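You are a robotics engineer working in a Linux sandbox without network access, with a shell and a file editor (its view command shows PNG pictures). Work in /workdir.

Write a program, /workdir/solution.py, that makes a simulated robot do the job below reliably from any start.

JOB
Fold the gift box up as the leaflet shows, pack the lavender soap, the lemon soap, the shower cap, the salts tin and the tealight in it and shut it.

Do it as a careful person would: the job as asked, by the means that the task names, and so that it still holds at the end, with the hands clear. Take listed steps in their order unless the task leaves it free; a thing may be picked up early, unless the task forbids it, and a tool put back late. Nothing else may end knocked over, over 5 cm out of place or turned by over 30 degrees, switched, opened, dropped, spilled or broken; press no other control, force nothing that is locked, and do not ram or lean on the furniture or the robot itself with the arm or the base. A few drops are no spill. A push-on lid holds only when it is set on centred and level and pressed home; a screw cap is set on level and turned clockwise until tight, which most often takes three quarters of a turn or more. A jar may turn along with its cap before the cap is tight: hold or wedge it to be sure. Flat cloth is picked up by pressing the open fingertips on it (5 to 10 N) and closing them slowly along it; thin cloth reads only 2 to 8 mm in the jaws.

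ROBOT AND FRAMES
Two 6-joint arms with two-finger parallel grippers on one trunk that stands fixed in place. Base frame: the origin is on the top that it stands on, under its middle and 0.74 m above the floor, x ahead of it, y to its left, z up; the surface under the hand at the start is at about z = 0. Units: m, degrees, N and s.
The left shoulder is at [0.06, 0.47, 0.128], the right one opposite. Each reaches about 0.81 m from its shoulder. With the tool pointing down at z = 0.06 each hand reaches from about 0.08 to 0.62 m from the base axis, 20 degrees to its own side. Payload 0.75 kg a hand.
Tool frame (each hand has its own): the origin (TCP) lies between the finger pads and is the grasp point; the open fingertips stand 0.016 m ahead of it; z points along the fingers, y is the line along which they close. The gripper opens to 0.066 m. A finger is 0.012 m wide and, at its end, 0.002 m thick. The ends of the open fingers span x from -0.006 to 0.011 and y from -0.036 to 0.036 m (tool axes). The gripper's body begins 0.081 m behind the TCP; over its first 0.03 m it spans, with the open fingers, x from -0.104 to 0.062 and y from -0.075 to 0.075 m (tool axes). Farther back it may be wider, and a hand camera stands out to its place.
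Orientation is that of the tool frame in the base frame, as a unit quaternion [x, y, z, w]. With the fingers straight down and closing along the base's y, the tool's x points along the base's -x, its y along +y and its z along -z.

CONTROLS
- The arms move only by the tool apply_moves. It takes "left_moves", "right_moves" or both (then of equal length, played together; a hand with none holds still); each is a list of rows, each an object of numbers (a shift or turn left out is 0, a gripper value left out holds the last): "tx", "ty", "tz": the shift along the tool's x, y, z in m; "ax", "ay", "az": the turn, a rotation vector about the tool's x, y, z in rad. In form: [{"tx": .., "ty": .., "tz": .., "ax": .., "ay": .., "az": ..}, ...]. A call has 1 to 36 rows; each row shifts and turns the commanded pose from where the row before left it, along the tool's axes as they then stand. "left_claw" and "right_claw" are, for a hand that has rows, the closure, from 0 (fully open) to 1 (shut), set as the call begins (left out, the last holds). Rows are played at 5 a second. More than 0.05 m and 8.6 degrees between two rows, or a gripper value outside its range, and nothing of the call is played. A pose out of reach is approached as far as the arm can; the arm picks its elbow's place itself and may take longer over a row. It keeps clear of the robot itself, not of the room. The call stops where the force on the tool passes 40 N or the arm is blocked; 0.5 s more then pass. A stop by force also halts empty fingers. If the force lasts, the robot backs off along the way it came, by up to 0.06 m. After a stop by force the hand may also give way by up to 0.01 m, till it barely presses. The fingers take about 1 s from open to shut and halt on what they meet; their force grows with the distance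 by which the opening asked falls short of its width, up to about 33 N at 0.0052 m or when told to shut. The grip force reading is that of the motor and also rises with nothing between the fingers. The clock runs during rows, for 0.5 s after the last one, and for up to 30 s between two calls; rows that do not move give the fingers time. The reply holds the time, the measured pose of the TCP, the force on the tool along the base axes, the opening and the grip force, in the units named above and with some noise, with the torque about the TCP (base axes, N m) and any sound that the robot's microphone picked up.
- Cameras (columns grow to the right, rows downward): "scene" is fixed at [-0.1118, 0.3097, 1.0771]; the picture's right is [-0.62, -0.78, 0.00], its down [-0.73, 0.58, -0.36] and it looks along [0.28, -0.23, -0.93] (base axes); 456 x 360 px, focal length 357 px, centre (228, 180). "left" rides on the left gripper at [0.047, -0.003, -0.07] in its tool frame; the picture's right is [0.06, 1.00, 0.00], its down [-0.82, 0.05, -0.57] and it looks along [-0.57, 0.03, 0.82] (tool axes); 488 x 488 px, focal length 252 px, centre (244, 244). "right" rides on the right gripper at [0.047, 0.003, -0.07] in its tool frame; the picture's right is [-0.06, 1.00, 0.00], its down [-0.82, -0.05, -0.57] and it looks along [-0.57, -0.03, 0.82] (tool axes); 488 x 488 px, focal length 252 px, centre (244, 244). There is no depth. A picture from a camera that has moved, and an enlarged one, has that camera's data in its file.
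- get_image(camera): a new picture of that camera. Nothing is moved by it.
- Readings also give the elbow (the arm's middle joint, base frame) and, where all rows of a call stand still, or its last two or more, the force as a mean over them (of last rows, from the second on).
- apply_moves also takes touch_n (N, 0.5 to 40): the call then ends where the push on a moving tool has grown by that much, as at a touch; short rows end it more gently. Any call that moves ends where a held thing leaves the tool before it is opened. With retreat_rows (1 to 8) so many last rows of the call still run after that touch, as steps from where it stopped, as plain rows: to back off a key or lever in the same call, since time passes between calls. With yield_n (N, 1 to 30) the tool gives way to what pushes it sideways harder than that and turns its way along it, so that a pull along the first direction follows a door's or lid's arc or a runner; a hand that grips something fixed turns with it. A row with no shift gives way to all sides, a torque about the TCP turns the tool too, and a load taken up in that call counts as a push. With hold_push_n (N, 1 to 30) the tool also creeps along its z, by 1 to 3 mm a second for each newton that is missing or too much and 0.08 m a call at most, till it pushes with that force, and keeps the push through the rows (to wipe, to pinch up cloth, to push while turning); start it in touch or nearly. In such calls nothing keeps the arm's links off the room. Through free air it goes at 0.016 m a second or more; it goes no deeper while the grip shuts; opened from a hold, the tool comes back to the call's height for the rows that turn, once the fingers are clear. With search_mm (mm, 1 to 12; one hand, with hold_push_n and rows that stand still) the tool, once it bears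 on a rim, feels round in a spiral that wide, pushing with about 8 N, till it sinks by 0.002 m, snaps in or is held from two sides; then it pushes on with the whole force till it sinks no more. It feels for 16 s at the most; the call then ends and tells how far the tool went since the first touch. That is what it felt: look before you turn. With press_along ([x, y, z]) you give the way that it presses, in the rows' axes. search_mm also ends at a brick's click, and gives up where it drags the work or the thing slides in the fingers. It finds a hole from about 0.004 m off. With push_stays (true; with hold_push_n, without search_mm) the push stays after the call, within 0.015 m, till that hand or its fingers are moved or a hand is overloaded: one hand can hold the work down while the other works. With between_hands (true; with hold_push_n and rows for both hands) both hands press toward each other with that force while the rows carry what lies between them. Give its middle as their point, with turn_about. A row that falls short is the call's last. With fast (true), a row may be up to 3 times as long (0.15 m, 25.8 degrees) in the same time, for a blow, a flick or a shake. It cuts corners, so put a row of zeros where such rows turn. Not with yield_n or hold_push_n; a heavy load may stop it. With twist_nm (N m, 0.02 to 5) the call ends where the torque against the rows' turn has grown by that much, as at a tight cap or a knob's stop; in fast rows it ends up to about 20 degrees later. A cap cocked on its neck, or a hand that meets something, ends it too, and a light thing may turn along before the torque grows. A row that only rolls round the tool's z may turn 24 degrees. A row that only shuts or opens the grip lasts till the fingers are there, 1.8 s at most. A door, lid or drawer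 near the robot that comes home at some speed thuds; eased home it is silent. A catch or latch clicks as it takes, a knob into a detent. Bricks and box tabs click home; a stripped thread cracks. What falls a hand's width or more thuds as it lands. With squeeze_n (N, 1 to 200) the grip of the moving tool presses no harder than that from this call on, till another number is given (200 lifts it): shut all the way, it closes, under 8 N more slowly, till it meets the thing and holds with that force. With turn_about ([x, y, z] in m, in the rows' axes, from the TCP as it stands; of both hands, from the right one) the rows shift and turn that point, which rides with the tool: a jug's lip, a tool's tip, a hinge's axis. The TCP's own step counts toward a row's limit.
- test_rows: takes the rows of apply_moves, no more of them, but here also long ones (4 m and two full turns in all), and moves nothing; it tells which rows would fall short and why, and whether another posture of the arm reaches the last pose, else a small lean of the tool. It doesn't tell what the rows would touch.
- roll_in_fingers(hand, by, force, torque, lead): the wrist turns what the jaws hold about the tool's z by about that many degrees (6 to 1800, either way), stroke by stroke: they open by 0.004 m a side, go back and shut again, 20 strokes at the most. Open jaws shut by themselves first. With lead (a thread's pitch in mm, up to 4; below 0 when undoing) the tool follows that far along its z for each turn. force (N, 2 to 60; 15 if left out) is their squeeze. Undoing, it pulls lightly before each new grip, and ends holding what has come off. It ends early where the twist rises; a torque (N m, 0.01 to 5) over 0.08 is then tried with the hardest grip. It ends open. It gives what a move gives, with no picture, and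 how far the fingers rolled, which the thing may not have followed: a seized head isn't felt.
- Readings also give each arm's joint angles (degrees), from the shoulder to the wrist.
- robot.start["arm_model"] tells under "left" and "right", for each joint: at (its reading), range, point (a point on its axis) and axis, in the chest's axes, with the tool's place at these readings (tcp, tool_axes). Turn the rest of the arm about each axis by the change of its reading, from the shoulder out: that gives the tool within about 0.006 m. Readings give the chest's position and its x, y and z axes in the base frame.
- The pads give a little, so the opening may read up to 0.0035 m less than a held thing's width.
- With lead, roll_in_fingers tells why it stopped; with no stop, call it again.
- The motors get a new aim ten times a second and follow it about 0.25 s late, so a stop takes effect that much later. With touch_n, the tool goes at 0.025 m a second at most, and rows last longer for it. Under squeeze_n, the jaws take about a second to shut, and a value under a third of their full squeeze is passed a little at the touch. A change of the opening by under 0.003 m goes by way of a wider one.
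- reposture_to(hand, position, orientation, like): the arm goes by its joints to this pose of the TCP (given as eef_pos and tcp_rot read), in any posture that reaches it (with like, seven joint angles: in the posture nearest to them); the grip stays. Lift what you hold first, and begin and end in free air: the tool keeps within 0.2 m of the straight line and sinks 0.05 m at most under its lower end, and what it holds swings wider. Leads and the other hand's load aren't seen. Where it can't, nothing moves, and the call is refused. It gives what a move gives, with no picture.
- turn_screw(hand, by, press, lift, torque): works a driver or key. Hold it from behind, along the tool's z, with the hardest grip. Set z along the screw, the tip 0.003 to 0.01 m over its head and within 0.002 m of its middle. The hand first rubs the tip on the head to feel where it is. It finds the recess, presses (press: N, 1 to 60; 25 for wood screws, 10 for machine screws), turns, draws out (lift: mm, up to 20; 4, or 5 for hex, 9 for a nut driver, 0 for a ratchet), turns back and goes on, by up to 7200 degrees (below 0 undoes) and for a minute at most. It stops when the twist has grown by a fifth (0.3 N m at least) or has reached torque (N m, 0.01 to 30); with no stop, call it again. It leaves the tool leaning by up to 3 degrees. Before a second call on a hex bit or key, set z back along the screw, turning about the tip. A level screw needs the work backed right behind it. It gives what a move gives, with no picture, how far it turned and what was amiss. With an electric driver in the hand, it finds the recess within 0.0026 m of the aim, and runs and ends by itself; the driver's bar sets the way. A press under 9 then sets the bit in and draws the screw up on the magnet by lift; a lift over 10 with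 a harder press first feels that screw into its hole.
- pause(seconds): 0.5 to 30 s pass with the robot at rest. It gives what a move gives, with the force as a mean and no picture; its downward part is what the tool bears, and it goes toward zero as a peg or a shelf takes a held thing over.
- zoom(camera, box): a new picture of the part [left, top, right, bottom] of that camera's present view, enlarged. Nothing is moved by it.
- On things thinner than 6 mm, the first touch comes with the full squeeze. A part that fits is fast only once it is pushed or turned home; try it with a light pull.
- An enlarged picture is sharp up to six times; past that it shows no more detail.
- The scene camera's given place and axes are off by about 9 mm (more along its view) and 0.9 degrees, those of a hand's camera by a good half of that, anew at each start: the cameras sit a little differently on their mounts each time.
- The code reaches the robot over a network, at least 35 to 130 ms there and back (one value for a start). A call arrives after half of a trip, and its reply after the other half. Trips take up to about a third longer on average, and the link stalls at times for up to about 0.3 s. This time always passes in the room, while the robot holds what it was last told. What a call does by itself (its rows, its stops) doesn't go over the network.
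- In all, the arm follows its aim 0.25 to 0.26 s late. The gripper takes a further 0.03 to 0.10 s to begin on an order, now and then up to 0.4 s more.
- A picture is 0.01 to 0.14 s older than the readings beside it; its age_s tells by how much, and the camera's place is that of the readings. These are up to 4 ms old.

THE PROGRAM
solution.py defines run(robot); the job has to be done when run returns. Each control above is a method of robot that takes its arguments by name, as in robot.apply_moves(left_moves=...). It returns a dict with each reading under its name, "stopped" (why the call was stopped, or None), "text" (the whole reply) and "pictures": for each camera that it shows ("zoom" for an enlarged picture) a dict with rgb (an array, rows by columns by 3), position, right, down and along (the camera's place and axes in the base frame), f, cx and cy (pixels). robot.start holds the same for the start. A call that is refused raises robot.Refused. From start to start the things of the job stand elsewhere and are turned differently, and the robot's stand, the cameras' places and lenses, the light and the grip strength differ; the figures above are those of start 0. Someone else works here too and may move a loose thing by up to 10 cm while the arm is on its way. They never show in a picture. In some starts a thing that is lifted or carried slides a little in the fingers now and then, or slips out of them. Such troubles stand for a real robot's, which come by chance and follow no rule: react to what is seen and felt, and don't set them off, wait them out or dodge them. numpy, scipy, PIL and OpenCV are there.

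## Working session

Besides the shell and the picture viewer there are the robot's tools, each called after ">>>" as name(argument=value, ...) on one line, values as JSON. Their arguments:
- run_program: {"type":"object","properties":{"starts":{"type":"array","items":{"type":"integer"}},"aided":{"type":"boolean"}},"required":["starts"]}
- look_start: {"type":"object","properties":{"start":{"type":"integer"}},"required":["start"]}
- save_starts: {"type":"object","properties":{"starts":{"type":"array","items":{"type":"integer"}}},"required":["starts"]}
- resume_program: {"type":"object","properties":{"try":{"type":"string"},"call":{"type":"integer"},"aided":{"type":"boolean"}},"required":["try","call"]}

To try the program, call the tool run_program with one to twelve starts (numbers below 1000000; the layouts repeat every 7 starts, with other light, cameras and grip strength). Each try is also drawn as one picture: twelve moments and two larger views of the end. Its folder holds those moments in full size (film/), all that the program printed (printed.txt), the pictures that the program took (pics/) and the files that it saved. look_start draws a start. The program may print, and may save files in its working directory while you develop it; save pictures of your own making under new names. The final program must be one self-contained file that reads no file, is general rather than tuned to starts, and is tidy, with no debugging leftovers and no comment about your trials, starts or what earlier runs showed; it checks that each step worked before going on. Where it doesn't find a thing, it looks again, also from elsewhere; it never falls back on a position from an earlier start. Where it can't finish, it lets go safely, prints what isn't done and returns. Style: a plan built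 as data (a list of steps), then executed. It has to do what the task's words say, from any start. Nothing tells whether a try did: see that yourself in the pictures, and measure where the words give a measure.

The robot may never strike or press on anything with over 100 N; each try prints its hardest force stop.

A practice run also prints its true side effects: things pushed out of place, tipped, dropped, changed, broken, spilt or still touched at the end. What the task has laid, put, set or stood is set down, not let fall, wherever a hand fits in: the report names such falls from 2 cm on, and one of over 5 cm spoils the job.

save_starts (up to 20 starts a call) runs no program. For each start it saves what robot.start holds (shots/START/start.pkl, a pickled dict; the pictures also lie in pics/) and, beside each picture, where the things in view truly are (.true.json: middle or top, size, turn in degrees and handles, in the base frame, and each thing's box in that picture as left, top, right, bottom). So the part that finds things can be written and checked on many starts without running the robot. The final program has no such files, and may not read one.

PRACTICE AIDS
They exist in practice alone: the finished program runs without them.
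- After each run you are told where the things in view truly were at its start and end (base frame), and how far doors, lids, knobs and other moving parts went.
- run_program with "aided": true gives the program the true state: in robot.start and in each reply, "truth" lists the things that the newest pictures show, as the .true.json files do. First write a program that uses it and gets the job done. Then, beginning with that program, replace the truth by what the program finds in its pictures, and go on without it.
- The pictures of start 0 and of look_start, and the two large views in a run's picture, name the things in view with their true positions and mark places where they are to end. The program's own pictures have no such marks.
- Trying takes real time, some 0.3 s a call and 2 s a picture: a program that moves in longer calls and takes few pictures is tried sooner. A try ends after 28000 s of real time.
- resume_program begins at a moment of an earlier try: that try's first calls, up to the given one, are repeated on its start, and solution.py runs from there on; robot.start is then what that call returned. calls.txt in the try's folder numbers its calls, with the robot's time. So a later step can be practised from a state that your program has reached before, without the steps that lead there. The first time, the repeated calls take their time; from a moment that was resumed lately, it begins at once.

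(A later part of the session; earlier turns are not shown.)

```bash
cd /workdir; grep -n "wing+=" runs/094_start54/log.txt | head -30 | cut -c1-170; sed -n 740,812p runs/094_start54/log.txt | cut -c1-170
```

```text
424: * 368 right x1 0.91 box 176 23 164 e(4 -2 -0.9) wing+=43~1(43.0) 0s
433: * 376 right x1 0.93 box 176 22 164 e(4 -2 -0.6) wing+=93~0(94.2) 0s
652: * 561 scene x1 0.81 box 186 49 147 e(3 1 -0.9) wing+=95~1(100.6) 0s
656: * 563 scene x1 0.97 box 158 52 140 e(2 1 0.1) back ear+=89~3(96.3) wing+=95~1(131.2) 0s
666: * 569 left x1 0.81 box 150 58 141 e(1 -1 0.4) back ear+=89~3(96.2) wing+=95~1(133.7) 0s
669: * 574 left x2 0.96 box 151 59 141 e(2 0 -0.1) back ear+=89~3(96.2) wing+=95~1(133.4) 0s
770: * 643 scene x1 0.77 box 147 68 136 e(1 7 -3.5) wing+=94~2(67.9) 0s
776: * 646 left x1 0.72 box 153 54 142 e(3 -2 -0.3) back ear+=96~10(107.8) wing+=94~2(60.9) 0s
779: * 650 left x2 0.93 box 153 56 142 e(3 0 -0.1) back ear+=106~2(106.1) wing+=94~2(61.2) 0s
789: * 655 scene x1 0.65 box 171 64 139 e(1 12 -5.2) back ear+=106~2(96.3) wing+=94~2(46.3) 0s
792: * 658 left x2 0.61 box 173 65 139 e(3 12 -6.0) back ear+=106~2(96.3) wing+=94~2(45.9) 1s
795: * 662 left x2 0.58 box 173 64 139 e(3 11 -6.1) back ear+=106~2(96.3) wing+=94~2(46.1) 2s
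805: * 667 scene x1 0.90 box 193 13 145 e(3 0 -1.0) back ear+=106~2(96.2) wing+=94~2(69.5) 0s
808: * 670 left x2 0.88 box 193 13 145 e(3 0 -0.9) back ear+=95~1(96.1) wing+=94~2(69.6) 1s
829: * 689 right x1 0.79 box 191 14 145 e(1 0 -0.6) wing+=94~3(69.6) 0s
839: * 697 left x1 0.90 box 191 13 146 e(0 0 -0.3) lid=20~10(13.7) wing+=94~3(69.7) 0s
846: * 705 left x1 0.90 box 195 12 144 e(0 0 -0.0) lid=33~10(20.7) wing+=94~3(69.8) 0s
851: * 709 right x1 0.90 box 196 13 144 e(1 1 -0.1) back=42~1(44.2) lid=23~1(20.7) wing+=94~3(69.8) back ear-=95~1(96.9) 1s
853: * 710 scene x1 0.94 box 200 12 144 e(5 0 -0.1) wing+=94~3(69.8) 0s
856: * 713 right x1 0.89 box 199 11 144 e(4 -1 0.4) back=39~2(44.2) wing+=94~3(69.8) 0s
862: * 718 left x1 0.94 box 204 26 143 e(2 -3 -0.1) back=86~2(91.1) lid=45~2(40.1) back ear+=95~3(109.1) wing+=94~3(66.2) back ear-=95~3(109.1) 0s
879: * 733 right x2 0.82 box 206 31 142 e(-20 -32 -0.7) back=104~1(67.9) lid=-4~1(30.5) flap=61~1(47.6) wing+=94~3(69.1) 5s
881: * 734 scene x1 0.58 box 227 57 142 e(1 -6 -1.4) back=104~15(67.8) lid=-4~15(30.5) flap=61~3(47.6) wing+=94~3(69.1) 1s
884: * 736 right x1 0.92 box 227 54 143 e(1 -9 -0.1) back=75~2(67.7) lid=23~2(30.5) flap=56~2(47.7) wing+=94~3(69.1) 1s
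886: * 738 left x1 0.84 box 227 60 143 e(1 -3 -0.3) back=73~2(67.7) lid=25~2(30.5) flap=55~2(47.7) wing+=94~3(69.2) 0s
892: * 743 scene x1 0.87 box 224 38 143 e(2 2 -0.9) lid=25~2(31.9) flap=55~2(47.8) wing+=94~3(69.2) 0s
894: * 745 left x1 0.69 box 223 35 144 e(1 -1 -0.3) lid=25~2(31.9) flap=55~2(47.8) wing+=94~3(69.2) 0s
897: * 749 right x2 0.93 box 226 35 144 e(4 -1 -0.4) back=40~8(35.4) lid=14~8(19.7) flap=55~2(62.0) wing+=94~3(69.2) 3s
900: * 752 scene x1 0.94 box 226 35 144 e(4 -1 -0.4) back=37~8(35.4) lid=18~8(19.7) flap=55~3(62.0) wing+=94~3(69.2) 1s
904: * 755 right x1 0.94 box 225 35 144 e(3 -1 -0.3) back=32~2(35.4) lid=24~3(19.7) wing+=94~3(69.2) 1s
  626 l t1271 at 50 37 153 err 0.1 0.5 -0.4 F -1 2 0 w65.9     
 * sees True 0.99 lem(3 -1 0 -0)
 * sees True 0.95 sal(3 -2 0 0)
 * sees True 0.91 tea(4 -2 0 0)
STEP see that wings and flap still stand 627
PEEK wing+
  628 l t1275 at 95 148 149 err -0.6 1.2 1.4 F -1 1 -2 w65.9     
 * 629 left x1 0.95 box 136 121 137 e(5 -2 -0.6) flap=54~5(62.9) 1s
PEEK flap
  630 l t1281 at 115 -373 264 err 1.2 -3.7 1.8 F 0 0 -2 w65.9     
  631 r t1287 at -84 332 147 err 0.3 2.1 -3.8 F 2 0 -2 w65.9     
 * 632 right x1 0.93 box 137 123 137 e(6 0 -0.9) flap=64~1(62.9) 0s
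STEP raise the back wall and shut the lid 632
 * 633 scene x1 0.96 box 132 125 138 e(1 2 -0.3) 0s
  634 l t1296 at -53 121 40 err 1.9 -1.3 0.6 F -2 1 0 w0.0     
  635 r t1300 at 4 268 50 err 3.4 -1.8 7.9 F 1 -1 0 w0.0     
 * 636 left x1 0.92 box 133 122 138 e(2 -1 -0.4) 0s
  637 l t1302 at -52 121 12 err 2.9 -0.8 -0.6 F 1 -2 0 w0.0     
  637 r t1302 at 1 271 16 err 0.5 0.7 1.7 F -1 1 -1 w0.0     
  638 l t1304 at -52 120 2 err 2.9 -1.7 -1.3 F 2 -2 5 w0.0 s1    
  638 r t1304 at 0 271 2 err -0.2 1 -3 F 1 1 0 w0.0 s-2    
  639 l t1305 at -52 120 2 err 2.9 -1.7 -1.4 F 2 -3 13 w0.0 s1    
  639 r t1305 at -1 272 1 err -0.6 1.7 -3.8 F 4 -1 7 w0.0 s-2    
SLIDE to 140 88 135
  640 l t1308 at -59 126 2 err 0.1 1 -1.4 F 0 -3 17 w0.0 s1    
  640 r t1308 at -5 276 1 err -2.4 3.3 -4 F 5 -4 13 w0.0 s-2    
 * 641 scene x1 0.93 box 139 88 136 e(2 1 0.9) 0s
SLIDE to 148 58 140
  642 l t1311 at -58 124 2 err 1.3 -0.1 -1.7 F -1 3 15 w0.0 s1    
  642 r t1311 at -3 274 1 err 0.4 2.4 -3.6 F 10 0 19 w0.0 s-2    
 * 643 scene x1 0.77 box 147 68 136 e(1 7 -3.5) wing+=94~2(67.9) 0s
SLIDE to 148 58 140
  644 l t1314 at -72 121 2 err 1.9 -3.1 -2 F -4 6 13 w0.0 s1    
  644 r t1314 at -29 276 2 err 0.9 0.1 -3.2 F 11 -2 21 w0.0 s-2    
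  645 l t1316 at -65 116 38 err 6.9 -5.8 -0.7 F 0 -1 -1 w0.0 s1    
  645 r t1316 at -29 275 36 err 1.1 -0.1 -3.9 F 0 0 -2 w0.0 s-2    
 * 646 left x1 0.72 box 153 54 142 e(3 -2 -0.3) back ear+=96~10(107.8) wing+=94~2(60.9) 0s
  647 l t1326 at 3 122 40 err 2.9 0.3 -0.4 F -1 2 1 w0.0     
  648 r t1329 at 2 230 44 err 1.7 -0.1 2.1 F -2 2 -1 w0.0     
 * 650 left x2 0.93 box 153 56 142 e(3 0 -0.1) back ear+=106~2(106.1) wing+=94~2(61.2) 0s
  651 l t1332 at 1 122 14 err 1.2 -0.2 0 F 1 -1 0 w0.0     
  651 r t1332 at 1 229 14 err 0.7 -0.7 0.6 F 1 0 1 w0.0     
  652 l t1333 at 1 122 3 err 1.1 -0.5 -1.7 F -3 2 10 w0.0 s0    
  652 r t1333 at -2 231 2 err -1.4 1.4 -2.6 F -2 1 3 w0.0 s-1    
  653 l t1334 at 1 122 3 err 1.2 -0.4 -1.7 F -1 2 16 w0.0 s0    
  653 r t1334 at -1 231 2 err -1.4 1.4 -2.6 F -1 -1 5 w0.0 s-1    
SLIDE to 176 50 150
  654 l t1337 at -4 121 3 err 2.3 0.1 -2 F 8 0 11 w0.0 s0    
  654 r t1337 at -8 231 3 err 0 2.5 -2.1 F 9 3 19 w0.0 s-1    
 * 655 scene x1 0.65 box 171 64 139 e(1 12 -5.2) back ear+=106~2(96.3) wing+=94~2(46.3) 0s
  656 l t1339 at -36 124 37 err 0.7 -2.5 -3 F -2 0 0 w0.0 s0    
  656 r t1339 at -56 231 38 err 1 -1.3 -1.7 F 0 0 -1 w0.0 s-1    
 * 658 left x2 0.61 box 173 65 139 e(3 12 -6.0) back ear+=106~2(96.3) wing+=94~2(45.9) 1s
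  659 l t1349 at 0 122 42 err 0.5 -0.2 -1.4 F -1 1 -2 w0.0     
  660 r t1352 at 1 230 41 err 0.7 -0.2 2.1 F -2 1 0 w0.0     
 * 662 left x2 0.58 box 173 64 139 e(3 11 -6.1) back ear+=106~2(96.3) wing+=94~2(46.1) 2s
  663 l t1356 at 1 123 17 err 0.7 0.6 0.2 F 0 0 0 w0.0     
  663 r t1356 at 0 230 11 err 0.1 -0.4 -1.5 F 0 -1 1 w0.0     
  664 l t1357 at 1 122 8 err 0.9 0 -0.3 F 3 -1 8 w0.0 s-0    
  664 r t1357 at -1 231 2 err -0.9 0.7 -0.8 F -1 2 1 w0.0 s1    
  665 l t1358 at 1 122 8 err 1 0.1 -0.4 F -1 3 12 w0.0 s-0    
  665 r t1358 at -1 231 2 err -0.6 0.7 -0.9 F 2 0 4 w0.0 s1    
SLIDE to 188 25 142
  666 l t1362 at -9 124 8 err -2.2 -1.4 -0.5 F 7 -3 11 w0.0 s-0    
  666 r t1362 at -9 237 3 err -1.4 3.6 -0.2 F 7 -1 18 w0.0 s1    
 * 667 scene x1 0.90 box 193 13 145 e(3 0 -1.0) back ear+=106~2(96.2) wing+=94~2(69.5) 0s
  668 l t1364 at 16 114 42 err 0.2 -1 -0.7 F -1 0 -2 w0.0 s-0    
  668 r t1364 at 22 221 38 err 1.4 -1.9 -0.3 F 0 -1 -1 w0.0 s1    
 * 670 left x2 0.88 box 193 13 145 e(3 0 -0.9) back ear+=95~1(96.1) wing+=94~2(69.6) 1s
  671 r t1372 at -97 205 63 err 0.9 -1.1 -1.8 F 0 0 1 w26.2     
  672 l t1379 at 36 -25 58 err 1.9 0.4 -0.4 F -4 4 0 w0.0     
 * 673 right x1 0.93 box 194 13 145 e(4 0 -0.6) 0s
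PART back crease_back 673 t1379 real2294 right box 194 13 145 e(4 0 -0.6)
```

```bash
cd /workdir; cat src/belief.py; cat src/cell.py
```

```text
# ---------------------------------------------------------------- what is believed, and how surely
BOX, FOLDS = np.arange(3), 3 + np.arange(len(HINGES))
MOUNT = {camera: 17 + 6 * k + np.arange(6) for k, camera in enumerate(("left", "right", "scene"))}
OFFSET = {hand: 35 + 12 * k + np.arange(6) for k, hand in enumerate(SIGN)}
SWAY = {hand: OFFSET[hand] + 6 for hand in SIGN}
SWAYING = vec(0.06, 0.12, 0.12, 0.15, 0.2, 0.2)
FOLD = dict(zip(HINGES, FOLDS))
SURE, LOOSE = 3.8, 7  # degrees of doubt under which a fold is known, and over which it may be anywhere


def twists(points, axes):
    """The twists of turns by one degree about these axes."""
    return np.radians(np.c_[axes, np.cross(points, axes)])


def shifts(directions):
    return np.c_[0 * directions, directions]


def finger_edges(width):
    """Points on the fingertips' outline as a hand's camera sees it, in the tool frame, and their directions."""
    lines = [((0.0087, 0.0004, 0), -X, (0.002, 0.008, 5)), ((-0.0013, 0.0004, 0), vec(-0.341, 0.09, -1), (0.003, 0.035, 10)),
             ((0.0087, 0.0021, 0), vec(-0.203, -0.431, 1), (-0.003, -0.028, 10))]
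    edges = np.array([(vec(0, width / 2, 0.0156) + corner + t * way, way) for corner, way, span in lines for t in np.linspace(*span)])
    return np.r_[edges[:, 0], edges[:, 0] * (1, -1, 1)], np.r_[-edges[:, 1], edges[:, 1] * (1, -1, 1)]


class Outcome(collections.namedtuple("Outcome", "belief score found due")):
    @property
    def good(self):
        return self.found > 0.7 * self.due + 3


class Belief:
    """A Kalman filter over the box's pose, the folds, the cameras' mounts and the errors of the joints."""

    def __init__(self, start):
        self.x, spread = np.zeros(59), np.zeros(59)
        spread[BOX], spread[FOLDS], spread[MOUNT["scene"]] = (0.03, 0.03, 4), 0.1, [0.008, 0.008, 0.014] + [0.9] * 3
        self.mounts, self.last, self.former, self.locked = {}, {}, np.zeros(59), np.zeros(59, bool)
        for hand in SIGN:
            spread[MOUNT[hand]], spread[OFFSET[hand]], spread[SWAY[hand]] = [0.004, 0.004, 0.006] + [0.35] * 3, (1.3, 0.7, 0.7, 3, 1.6, 2.5), SWAYING
            tool = pose(start[hand + "_eef_pos"], Rotation.from_quat(start[hand + "_tcp_rot"]).as_matrix())
            self.mounts[hand], self.last[hand] = np.linalg.inv(tool) @ camera_pose(start["pictures"][hand]), ik(hand, tool)
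        self.P = np.diag(spread ** 2)

    def view(self, camera, picture):
        view = View(camera, picture)
        view.given = view.pose
        if camera in SIGN:
            view.q = ik(camera, view.given @ np.linalg.inv(self.mounts[camera]))
        self.aim(view, self.x)
        return view

    def tool(self, view, x):
        return fk(view.camera, view.q + x[OFFSET[view.camera]] + x[SWAY[view.camera]])

    def aim(self, view, x):
        """Put a view's camera where it truly is; returns what moves it, and by which twists."""
        mount, hand = x[MOUNT[view.camera]], view.camera
        place, index, moves = view.given, MOUNT[view.camera], np.zeros((0, 6))
        if hand in SIGN:
            points, axes, tool = chain(hand, view.q + x[OFFSET[hand]] + x[SWAY[hand]])
            place, index = tool @ self.mounts[hand], np.r_[index, OFFSET[hand], SWAY[hand]]
            moves = np.tile(twists(points, axes), (2, 1))
        view.pose = place @ pose(mount[:3], expm(np.radians(mount[3:])))
        return index, np.r_[shifts(place[:3, :3].T), twists(view.pose[:3, 3], place[:3, :3].T), moves]

    @property
    def doubt(self):
        return np.sqrt(np.diag(self.P))

    @property
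    def widest(self):
        """No crease stays bent farther than this, and the lid does not shut by itself."""
        return vec(*[{"side": 145, "lid": max(72, self.x[FOLD["lid"]] + 12)}.get(name[:4], 120) for name in HINGES])

    def set(self, index, mean, spread):
        """Forget what was believed of some values."""
        self.former[index] = np.where(self.doubt[index] < LOOSE, self.x[index], self.former[index])
        self.P[index], self.P[:, index] = 0, 0
        self.x[index], self.P[index, index] = mean, np.square(spread)

    def blur(self, index, spread):
        self.P[index, index] += np.square(spread)

    def loosen(self, index, spread):
        """Doubt some values by at least this much."""
        self.P[index, index] = np.maximum(self.P[index, index], np.square(spread) * ~self.locked[index])

    def move(self, hand, q):
        """The part of the joints' errors that depends on the posture fades as the arm moves on."""
        kept, index = 0.95 * np.exp(-np.linalg.norm(q - self.last[hand]) / 40), SWAY[hand]
        self.x[index] *= kept
        self.P[index] *= kept
        self.P[:, index] *= kept
        self.blur(index, SWAYING * np.sqrt(1 - kept ** 2))
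        self.last[hand] = q

    def places(self, x):
        return flat(*x[BOX]) @ np.array(list(frames(dict(zip(HINGES, x[FOLDS]))).values()))

    def edges(self, view, x, rims):
        """Where pieces of the card's edges lie in a view, their normals, and how each value moves them."""
        places = self.places(x)
        index, moves = self.aim(view, x)
        points, directions = rim_points(places, rims)
        uv, normals = view.normals(points, directions)
        leverage = view.leverage(points, normals)
        pivots, axes = rim_points(places, CREASES)
        J = np.zeros((len(uv), len(x)))
        J[:, BOX] = leverage @ np.r_[shifts(np.array([X, Y])), twists(places[0, :3, 3], Z[None])].T
        J[:, FOLDS] = leverage @ twists(pivots, axes).T * MOVED_BY[rims[:, 0].astype(int)]
        if view.camera not in SIGN:
            J[:, FOLDS] *= self.doubt[FOLDS] > LOOSE
        J[:, index] = -leverage @ moves.T
        return uv, normals, J

    def solve(self, x, J, misses, noise, scale):
        """The values that best fit misses measured at x, with little heed to those beyond scale; and their covariance."""
        known, step = np.linalg.inv(self.P), 0 * x
        for _ in range(4):
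            weights = 1 / noise ** 2 / (1 + ((misses - J @ step) / scale) ** 2) ** 2
            information = known + (J.T * weights) @ J
            step = np.linalg.solve(information, J.T @ (weights * misses) + known @ (self.x - x))
            scale = np.maximum(0.7 * scale, 1.2)
        return x + step, np.linalg.inv(information)

    def settle(self, view, x, P, rounds):
        """Fit the card's edges to a view, beginning at x and seeking as far as P suggests."""
        for k, share in enumerate(rounds):
            if k % 2 == 0:
                self.aim(view, x)
                rims = visible_rims(view, self.places(x))
            uv, normals, J = self.edges(view, x, rims)
            reach = np.clip(share * np.sqrt(((J @ P) * J).sum(1)), 2.5, 40)
            misses, found = find_steps(view.tint, view.teal, view.clear, uv, normals, reach)
            noise = np.hypot(0.4, 0.0004 * np.linalg.norm(J[:, MOUNT[view.camera][:3]], axis=1)) * max(1, found.sum() / 25) ** 0.5
            x, fitted = self.solve(x, J[found], misses[found], noise[found], reach[found])
        return x, fitted

    def sight_fingers(self, views, width):
        """Find a hand camera's place on the gripper from the outline of the open fingertips."""
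        view, index = copy.copy(views[0]), MOUNT[views[0].camera]
        light = np.max([v.rgb.max(2) for v in views], 0)
        points, directions = finger_edges(width)
        x = self.x
        for reach in (30, 20, 10, 5, 3, 3):
            moves = self.aim(view, x)[1][:6]
            tool = self.tool(view, x)
            uv, normals = view.normals(apply(tool, points), directions @ tool[:3, :3].T)
            misses, found = find_steps(-light, ramp(light, 115, 70), 1 + 0 * light, uv, normals, np.full(len(uv), reach))
            J = np.zeros((len(uv), len(x)))
            J[:, index] = -view.leverage(apply(tool, points), normals) @ moves.T
            x, P = self.solve(x, J[found], misses[found], 0.8, reach)
        if found.mean() > 0.7:
            self.x, self.P = x, P
        return found.mean()

    def judge(self, view, x):
        """How well values explain a view: as a score, and for each panel by how many edges fit, and how many should."""
        self.aim(view, x)
        places = self.places(x)
        rims = visible_rims(view, places)
        uv, normals, J = self.edges(view, x, rims)
        reach = 1.5 + 0.0007 * np.linalg.norm(J[:, MOUNT[view.camera][:3]], axis=1)
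        found = find_steps(view.tint, view.teal, view.clear, uv, normals, reach)[1]
        pixels = view.pixels(11 if view.camera in SIGN else 7)
        _, teal, panel = cast(places, view.pose[:3, 3], view.rays(pixels))
        covered = (panel == 0) * self.locked.any()  # once the walls stand, items may lie on the floor
        agreement = (sample(view.clear, pixels) * np.maximum(2 * sample(view.teal, pixels) - 1, covered - 1)) @ teal
        step, loose = x - self.x, FOLDS[self.doubt[FOLDS] > LOOSE]
        step[loose] = np.minimum(np.abs(step[loose]), self.doubt[loose] * np.sqrt(6 + np.abs(step / self.doubt)[loose]))
        score = 1.4 * found.sum() - 0.4 * len(found) + agreement - step @ np.linalg.solve(self.P, step)
        score -= 20 * np.maximum(np.maximum(x[FOLDS] - self.widest, -70 - x[FOLDS]), 0).sum()
        return score, *(np.bincount(rims[:, 0].astype(int), counted, len(NAMES)) for counted in (found, None))

    def promise(self, view, fold):
        """How well a fold would be known from a view, if all is as it is believed to be."""
        self.aim(view, self.x)
        J = self.edges(view, self.x, visible_rims(view, self.places(self.x)))[2][:, np.r_[BOX, fold]]
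        return 1 / np.linalg.inv(0.1 * J.T @ J + np.diag(vec(0.003, 0.003, 1, 20) ** -2))[-1, -1]

    def fit(self, view, chance, seek):
        """The best of several fits to a view; folds in doubt are tried at all angles, one after the other."""
        doubt, narrow = self.doubt, np.ones(len(self.x))
        narrow[FOLDS], narrow[BOX] = 6 / doubt[FOLDS], (0.012, 0.012, 4) / doubt[BOX]
        P = self.P * np.outer(*[np.minimum(narrow, 1)] * 2)
        loose = np.isin(np.arange(len(doubt)), FOLDS) & (doubt > LOOSE)

        def best(guesses, rounds):
            fits = [(self.settle(view, guess, P, rounds)[0], guess) for guess in guesses]
            return max(fits, key=lambda fit: self.judge(view, fit[0])[0])

        def in_view(x, panel):
            return sample(view.clear, view.project(apply(self.places(x)[panel], COVER[NAMES[panel]]))).any()
        guesses = [self.x, np.where(loose, self.former, self.x)][:1 + loose.any()]
        for x in guesses[:] if seek else []:
            self.aim(view, x)
            box = seek_box([view], dict(zip(HINGES, x[FOLDS])), x[BOX], 2.5 * doubt[BOX] + (0.03, 0.03, 6), chance)
            guesses.append(np.r_[box, x[len(BOX):]])
        x, start = best(guesses + list(chance.multivariate_normal(self.x, P, 2)), (2.2, 1.4, 0.8, 0.4))
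        for j in np.flatnonzero(loose):
            self.aim(view, x)
            guesses = np.tile(np.where(loose, x, start if seek else self.x), (18, 1))
            guesses[:, j] = np.linspace(-55, self.widest[j - FOLDS[0]] - 3, len(guesses))
            x = best([x] + [guess for guess in guesses if in_view(guess, j - FOLDS[0] + 1)], (1.6, 0.7))[0]
        x, P = self.settle(view, x, P, (1.2, 0.6, 0.3, 0.1, 0))
        return x, P, self.judge(view, x)

    def take(self, view, chance, seek):
        """Take in a view if it fits; returns its score, the number of edges that fit, and of those that should."""
        x, P, (score, found, due) = self.fit(view, chance, seek)
        amiss = FOLDS[(due[1:] > 9) & (found[1:] < 0.3 * due[1:]) & (self.doubt[FOLDS] < LOOSE) & ~self.locked[FOLDS]]
        if view.camera in SIGN and 0 < len(amiss) < 4:
            trial = copy.deepcopy(self)
            trial.set(amiss, self.x[amiss], 10)
            other = trial.fit(view, chance, seek)
            if other[2][0] > score + 8:
                self.set(amiss, self.x[amiss], 10)
                x, P, (score, found, due) = other
        if found.sum() > 0.5 * due.sum() + 2:
            before, spread, loose = self.x, self.doubt, self.doubt[FOLDS] > LOOSE
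            shown = found @ MOVED_BY > np.maximum(5, 0.55 * due @ MOVED_BY)
            self.x, self.P = x, P
            self.set(FOLDS[loose & ~shown], before[FOLDS[loose & ~shown]], spread[FOLDS[loose & ~shown]])
            if view.camera not in SIGN:
                self.loosen(FOLDS[loose], LOOSE + 1)
        return score, found.sum(), due.sum()

    def after(self, views, chance, seek=False):
        """The belief after these views, with its score and the numbers of edges that fit and that should."""
        new, total = copy.deepcopy(self), np.zeros(3)
        for view in views:
            if view.camera in SIGN:
                new.move(view.camera, view.q)
            total += new.take(view, chance, seek)
        return Outcome(new, *total)


CREASES = np.array([(NAMES.index(name), *PANELS[name][1], CARD / 2, *PANELS[name][2], 0) for name in HINGES])


# ---------------------------------------------------------------- the robot with its eyes
# Places of the left hand, the heading of its camera, and its lean, from which the table is looked over.
OUTLOOKS = [((0.32, 0.29, 0.315), 180, -14), ((0.22, 0.24, 0.32), -90, 0),
            ((0.15, 0.22, 0.32), 0, 0), ((0.29, 0.13, 0.315), 90, -10)]
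MAST = np.r_[with_radii(MAST_FOOT + np.arange(0.04, 0.9, 0.02)[:, None] * MAST_LEAN, 0.024), [(0, 0, 0.03, 0.055)]]
FEET = np.array([(*xy, 0, radius) for xy, radius in PLINTHS])


class Cell(Motion):
    """Keeps track of the box, its folds and the items."""

    def __init__(self, robot):
        super().__init__(robot)
        self.belief, self.free = Belief(robot.start), None
        self.items = {row[0]: Item(*row) for row in ITEMS}

    def shoot(self, camera):
        view = self.belief.view(camera, self.robot.get_image(camera=camera)["pictures"][camera])
        view.screens = np.concatenate([MAST] + [arm.balls for hand, arm in self.arms.items() if hand != camera])
        view.width = self.arms[camera].width if camera in SIGN else 0
        return view

    def screened(self, view):
        """A view as it is now believed to have been taken, without what the robot hides in it."""
        self.belief.aim(view, self.belief.x)
        view.hide(view.screens)
        if view.camera in SIGN:
            view.hide_fingers(self.belief.tool(view, self.belief.x), view.width)
        return view

    def adopt(self, belief):
        box = flat(*belief.x[BOX])
        for item in self.placed():
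            if self.holds(item):
                item.pose = box @ np.linalg.inv(self.box) @ item.pose
        self.belief, self.box, self.angles = belief, box, dict(zip(HINGES, belief.x[FOLDS]))
        for hand, arm in self.arms.items():
            arm.offset = belief.x[OFFSET[hand]] + belief.x[SWAY[hand]]

    def look_round(self, swing=0):
        """Views of the table from both hands and from above."""
        views = []
        for k, (place, heading, lean) in enumerate(OUTLOOKS):
            for hand, s in SIGN.items():
                way = turn(2, -s * (heading - swing)) @ X
                with contextlib.suppress(Trouble):
                    self.travel(hand, aim(vec(*place) * (1, -s, 1), leaning(way, lean), np.cross(Z, way), NONE), OPEN)
                views.append(self.shoot(hand))
            if k % 2 == 0:
                views.append(self.shoot("scene"))
        with contextlib.suppress(Trouble):
            self.rest()
        return [self.shoot("scene")] + views

    def survey(self):
        """Find the blank, and by it the errors of cameras and joints; then the table, the items and all else."""
        unknown = np.min([np.linalg.norm(GRID - SHOULDER[hand][:2], axis=-1) for hand in SIGN], 0) > 0.22
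        for arm in self.arms.values():
            unknown &= np.linalg.norm(GRID - arm.pose[:2, 3], axis=-1) > 0.08
        self.ground, views = Ground(unknown, np.where(unknown, 0.24, -1.0)), []
        for swing in (0, 20):
            views += self.look_round(swing)
            if self.find_blank(views):
                break
        else:
            raise Trouble("the blank is not to be found")
        views, middle = [self.screened(view) for view in views], self.box[:2, 3]
        table = map_table(views, middle)
        known = stamp(with_radii(apply(self.box, card_points(self.angles)), 0), 0.02) | stamp(FEET, 0)
        self.free = table & ~stamp(FEET, 0)
        for item in self.items.values():
            things = map_things(views, table, known, middle)
            self.ground = Ground(table, things)
            if item.hue is None:
                self.free &= depth(things < 0.055) > 0.02
            if not self.find(item, views, self.free):
                self.search(item)
            known |= stamp(item.balls, 0.025)
        self.ground = Ground(table, map_things(views, table, known, middle))

    def find_blank(self, views):
        for hand in SIGN:
            self.belief.sight_fingers([view for view in views if view.camera == hand], self.arms[hand].width)
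        guesses = []
        for heading in (0, 90, 180, 270):
            belief = copy.deepcopy(self.belief)
            belief.x[BOX] = seek_box(views[:1], {}, vec(0.2, 0, heading), vec(0.35, 0.45, 45), self.chance)
            guesses.append(belief.after(views[:1], self.chance))
        outcome = max(guesses, key=lambda guess: guess.score).belief.after(views[1:], self.chance, True)
        if outcome.good:
            self.adopt(outcome.belief)
        return outcome.good

    def expect(self, **folds):
        """Tell what some folds have become: a likely angle and a spread for each."""
        for name, (angle, spread) in folds.items():
            self.belief.set(FOLD[name], angle, spread)
        self.adopt(self.belief)

    def lock(self, folds):
        """Tell the angles of folds that hold one another fast."""
        self.expect(**{name: (angle, 0.7) for name, angle in folds.items()})
        self.belief.locked[[FOLD[name] for name in folds]] = True

    def doubt(self, *names):
        return max(self.belief.doubt[FOLD[name]] for name in names)

    def vantages(self, point, presses):
        """Hands and poses from which a point, given in the box frame, can be looked at."""
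        part = Part([Option([pose(point) @ T @ pose(-0.15 * Z)]) for T, _ in presses], [OPEN], 0)
        free = point_gap(part.balls[:, 1], card_points(self.angles)) > 0.02
        return [(hand, self.box @ T) for hand in SIGN for T in part.keys[free & (part.costs(self, hand, self.box[None])[0] < 2), 1]]

    def visit(self, places):
        """Bring a hand to the first of some places that it gets to, with the other one out of the way; returns that hand."""
        for hand, place in places[:3]:
            with contextlib.suppress(Trouble):
                self.bring({OTHER[hand]: (fk(OTHER[hand], REST), None), hand: (place, OPEN)})
                return hand
        raise Trouble("there is no place to look from")

    def peek(self, name):
        """Look at a fold from the most telling of some handy places."""
        places = self.vantages(apply(frames(self.angles)[name], COVER[name].mean(0)), PRESSES)
        views = {hand: self.belief.view(hand, self.robot.start["pictures"][hand]) for hand in SIGN}

        def promise(place):
            views[place[0]].q = ik(*place) - self.arms[place[0]].offset
            return -self.belief.promise(views[place[0]], FOLD[name])
        self.look(self.visit(sorted([places[k] for k in self.chance.permutation(len(places))[:14]], key=promise)))

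    def measure(self, *names):
        """Look from one place after the other till these folds are known well."""
        for _ in range(3):
            if self.doubt(*names) > SURE:
                self.peek(max(names, key=self.doubt))

    def slid(self, box):
        """Tell that the box is being slid to this pose."""
        step = np.r_[(box - self.box)[:2, 3], yaw_of(np.linalg.inv(self.box) @ box)]
        self.belief.x[BOX] += 0.85 * step
        self.belief.blur(BOX, 0.2 * np.abs(step) + (0.004, 0.004, 2))
        self.adopt(self.belief)

    def look(self, camera, seek=False):
        """Bring what is believed of the box up to date; where the view does not bear it out, seek the box anew."""
        self.belief.blur(BOX, (0.002, 0.002, 0.7))
        views = [self.screened(self.shoot(camera))]
        best = self.belief.after(views, self.chance, seek)
        if not best.good and camera in SIGN:
            views.insert(0, self.screened(self.shoot("scene")))
            best = self.belief.after(views, self.chance, seek)
        for spread, least in (((0.04, 0.04, 10), 0.7), ((0.12, 0.12, 25), 0.5)):
            if best.found < least * best.due:
                self.belief.blur(BOX, spread)
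                self.belief.loosen([FOLD["back"], FOLD["lid"]], 15 * (self.angles["back"] + self.angles["lid"] > 8))
                anew = self.belief.after(views, self.chance, True)
                best = anew if anew.score > best.score + 25 else best
        self.adopt(best.belief)
        if best.found < 0.4 * best.due - 4:
            raise Moved("the box is not where it was")
        return self.screened(views[-1])

    def confirm(self, hand, box):
        """Before a hand goes down: make sure that the box still lies where the move was planned for."""
        card = card_points(self.angles)
        self.look(hand)
        if not close_to(box, self.box, 0.02, 6) or np.linalg.norm(card_points(self.angles) - card, axis=1).max() > 0.045:
            raise Moved("the box has moved")

    def approach(self, point):
        """Bring the camera of the handier arm close to a point on the table; returns that hand."""
        places = self.vantages(apply(np.linalg.inv(self.box), point), PRESSES[:4])
        return self.visit(sorted(places, key=lambda place: np.abs(ik(*place) - self.arms[place[0]].q).max()))

    def find(self, item, views, allowed):
        """Seek an item on the allowed cells, with a close look wherever the views leave doubt; tell whether it was found."""
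        for place, quality in seek_item(views, item, allowed & ~stamp(self.item_balls(item), 0), self.chance):
            if 0.25 < quality < 0.72:
                with contextlib.suppress(Trouble):
                    view = self.screened(self.shoot(self.approach(place[:3, 3])))
                    place, close = fit_item([view], item, place, (0.012, 0.012, 30, 0), self.chance)
                    quality = (quality + close) / 2
            if quality > item.sure:
                item.pose = place
                return True
        return False

    def sees(self, item, view, spread, least=0.45):
        """Whether a view shows an item about where it is believed to be; if so its pose is put right."""
        found, quality = fit_item([view], item, item.pose, spread, self.chance)
        if quality > least:
            item.pose = found
        return quality > least

    def shows_contents(self, hand):
        """Whether a hand's camera sees the colours of items inside the box."""
        view = self.screened(self.shoot(hand))
        uv = view.project(apply(self.box, np.mgrid[-0.085:0.085:0.004, -0.07:0.085:0.004, 0.023:0.024].reshape(3, -1).T))
        return sum((sample(likeness(view, item) * view.clear, uv) > 0.6).sum() for item in self.items.values() if item.hue) > 30

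    def search(self, item):
        """Look for an item that is not where it was: near by from where the hands are, then all over the table."""
        card = apply(self.box, card_points(self.angles))
        for swing in [None] * (item.pose is not None) + [0, 20]:
            views = [self.shoot(camera) for camera in ("scene", *SIGN)] if swing is None else self.look_round(swing)
            for view in views:
                self.screened(view).hide(with_radii(card[card[:, 2] > 0.03], 0.01))
            if self.find(item, views, self.free & stamp(item.balls, 0.1) if swing is None else self.free):
                return
        item.pose = None
        raise Trouble("the %s is not to be found" % item.name)

    def spot(self, hand, item):
        """Make sure of an item's place with the camera of a hand that is over it."""
        view = self.screened(self.shoot(hand))
        self.belief.blur(BOX, (0.002, 0.002, 0.7))
        self.adopt(self.belief.after([view], self.chance).belief)
        if not self.sees(item, self.screened(view), (0.018, 0.018, 20, 0)):
            self.search(item)
            self.sees(item, view, (0.01, 0.01, 8, 0), 0.3)
        return view

    def take_stock(self):
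        """Make sure that each item is truly to be seen where it is believed to lie."""
        view = None
        for item in self.placed():
            if view is None or not self.sees(item, view, (0.012, 0.012, 15, 0), 0.75):
                view = self.spot(self.approach(item.pose[:3, 3]), item)

    def grasp_seen(self, hand, item, grasp):
        """How an item sits in the fingers now."""
        view = self.look(hand)
        item.pose = self.arms[hand].pose @ np.linalg.inv(grasp)
        self.sees(item, view, (0.012, 0, 0, 0.002))
        return np.linalg.inv(item.pose) @ self.arms[hand].pose

    def review(self):
        """Check from above that the box and the loose items lie where they are believed to."""
        self.belief.loosen(FOLDS, np.where(np.abs(self.belief.x[FOLDS]) > 4, 3, 1))
        try:
            view = self.look("scene")
        except Moved:
            self.rest()
            view = self.look("scene")
        for item in self.items.values():
            if item.pose is None:
                self.search(item)
            elif not self.holds(item) and in_sight(view, item, apply(self.box, card_points(self.angles))):
                if fit_item([view], item, item.pose, (0.015, 0.015, 20, 0), self.chance)[1] < 0.5 * item.sure:
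                    self.search(item)
        self.measure("back", "lid")
```

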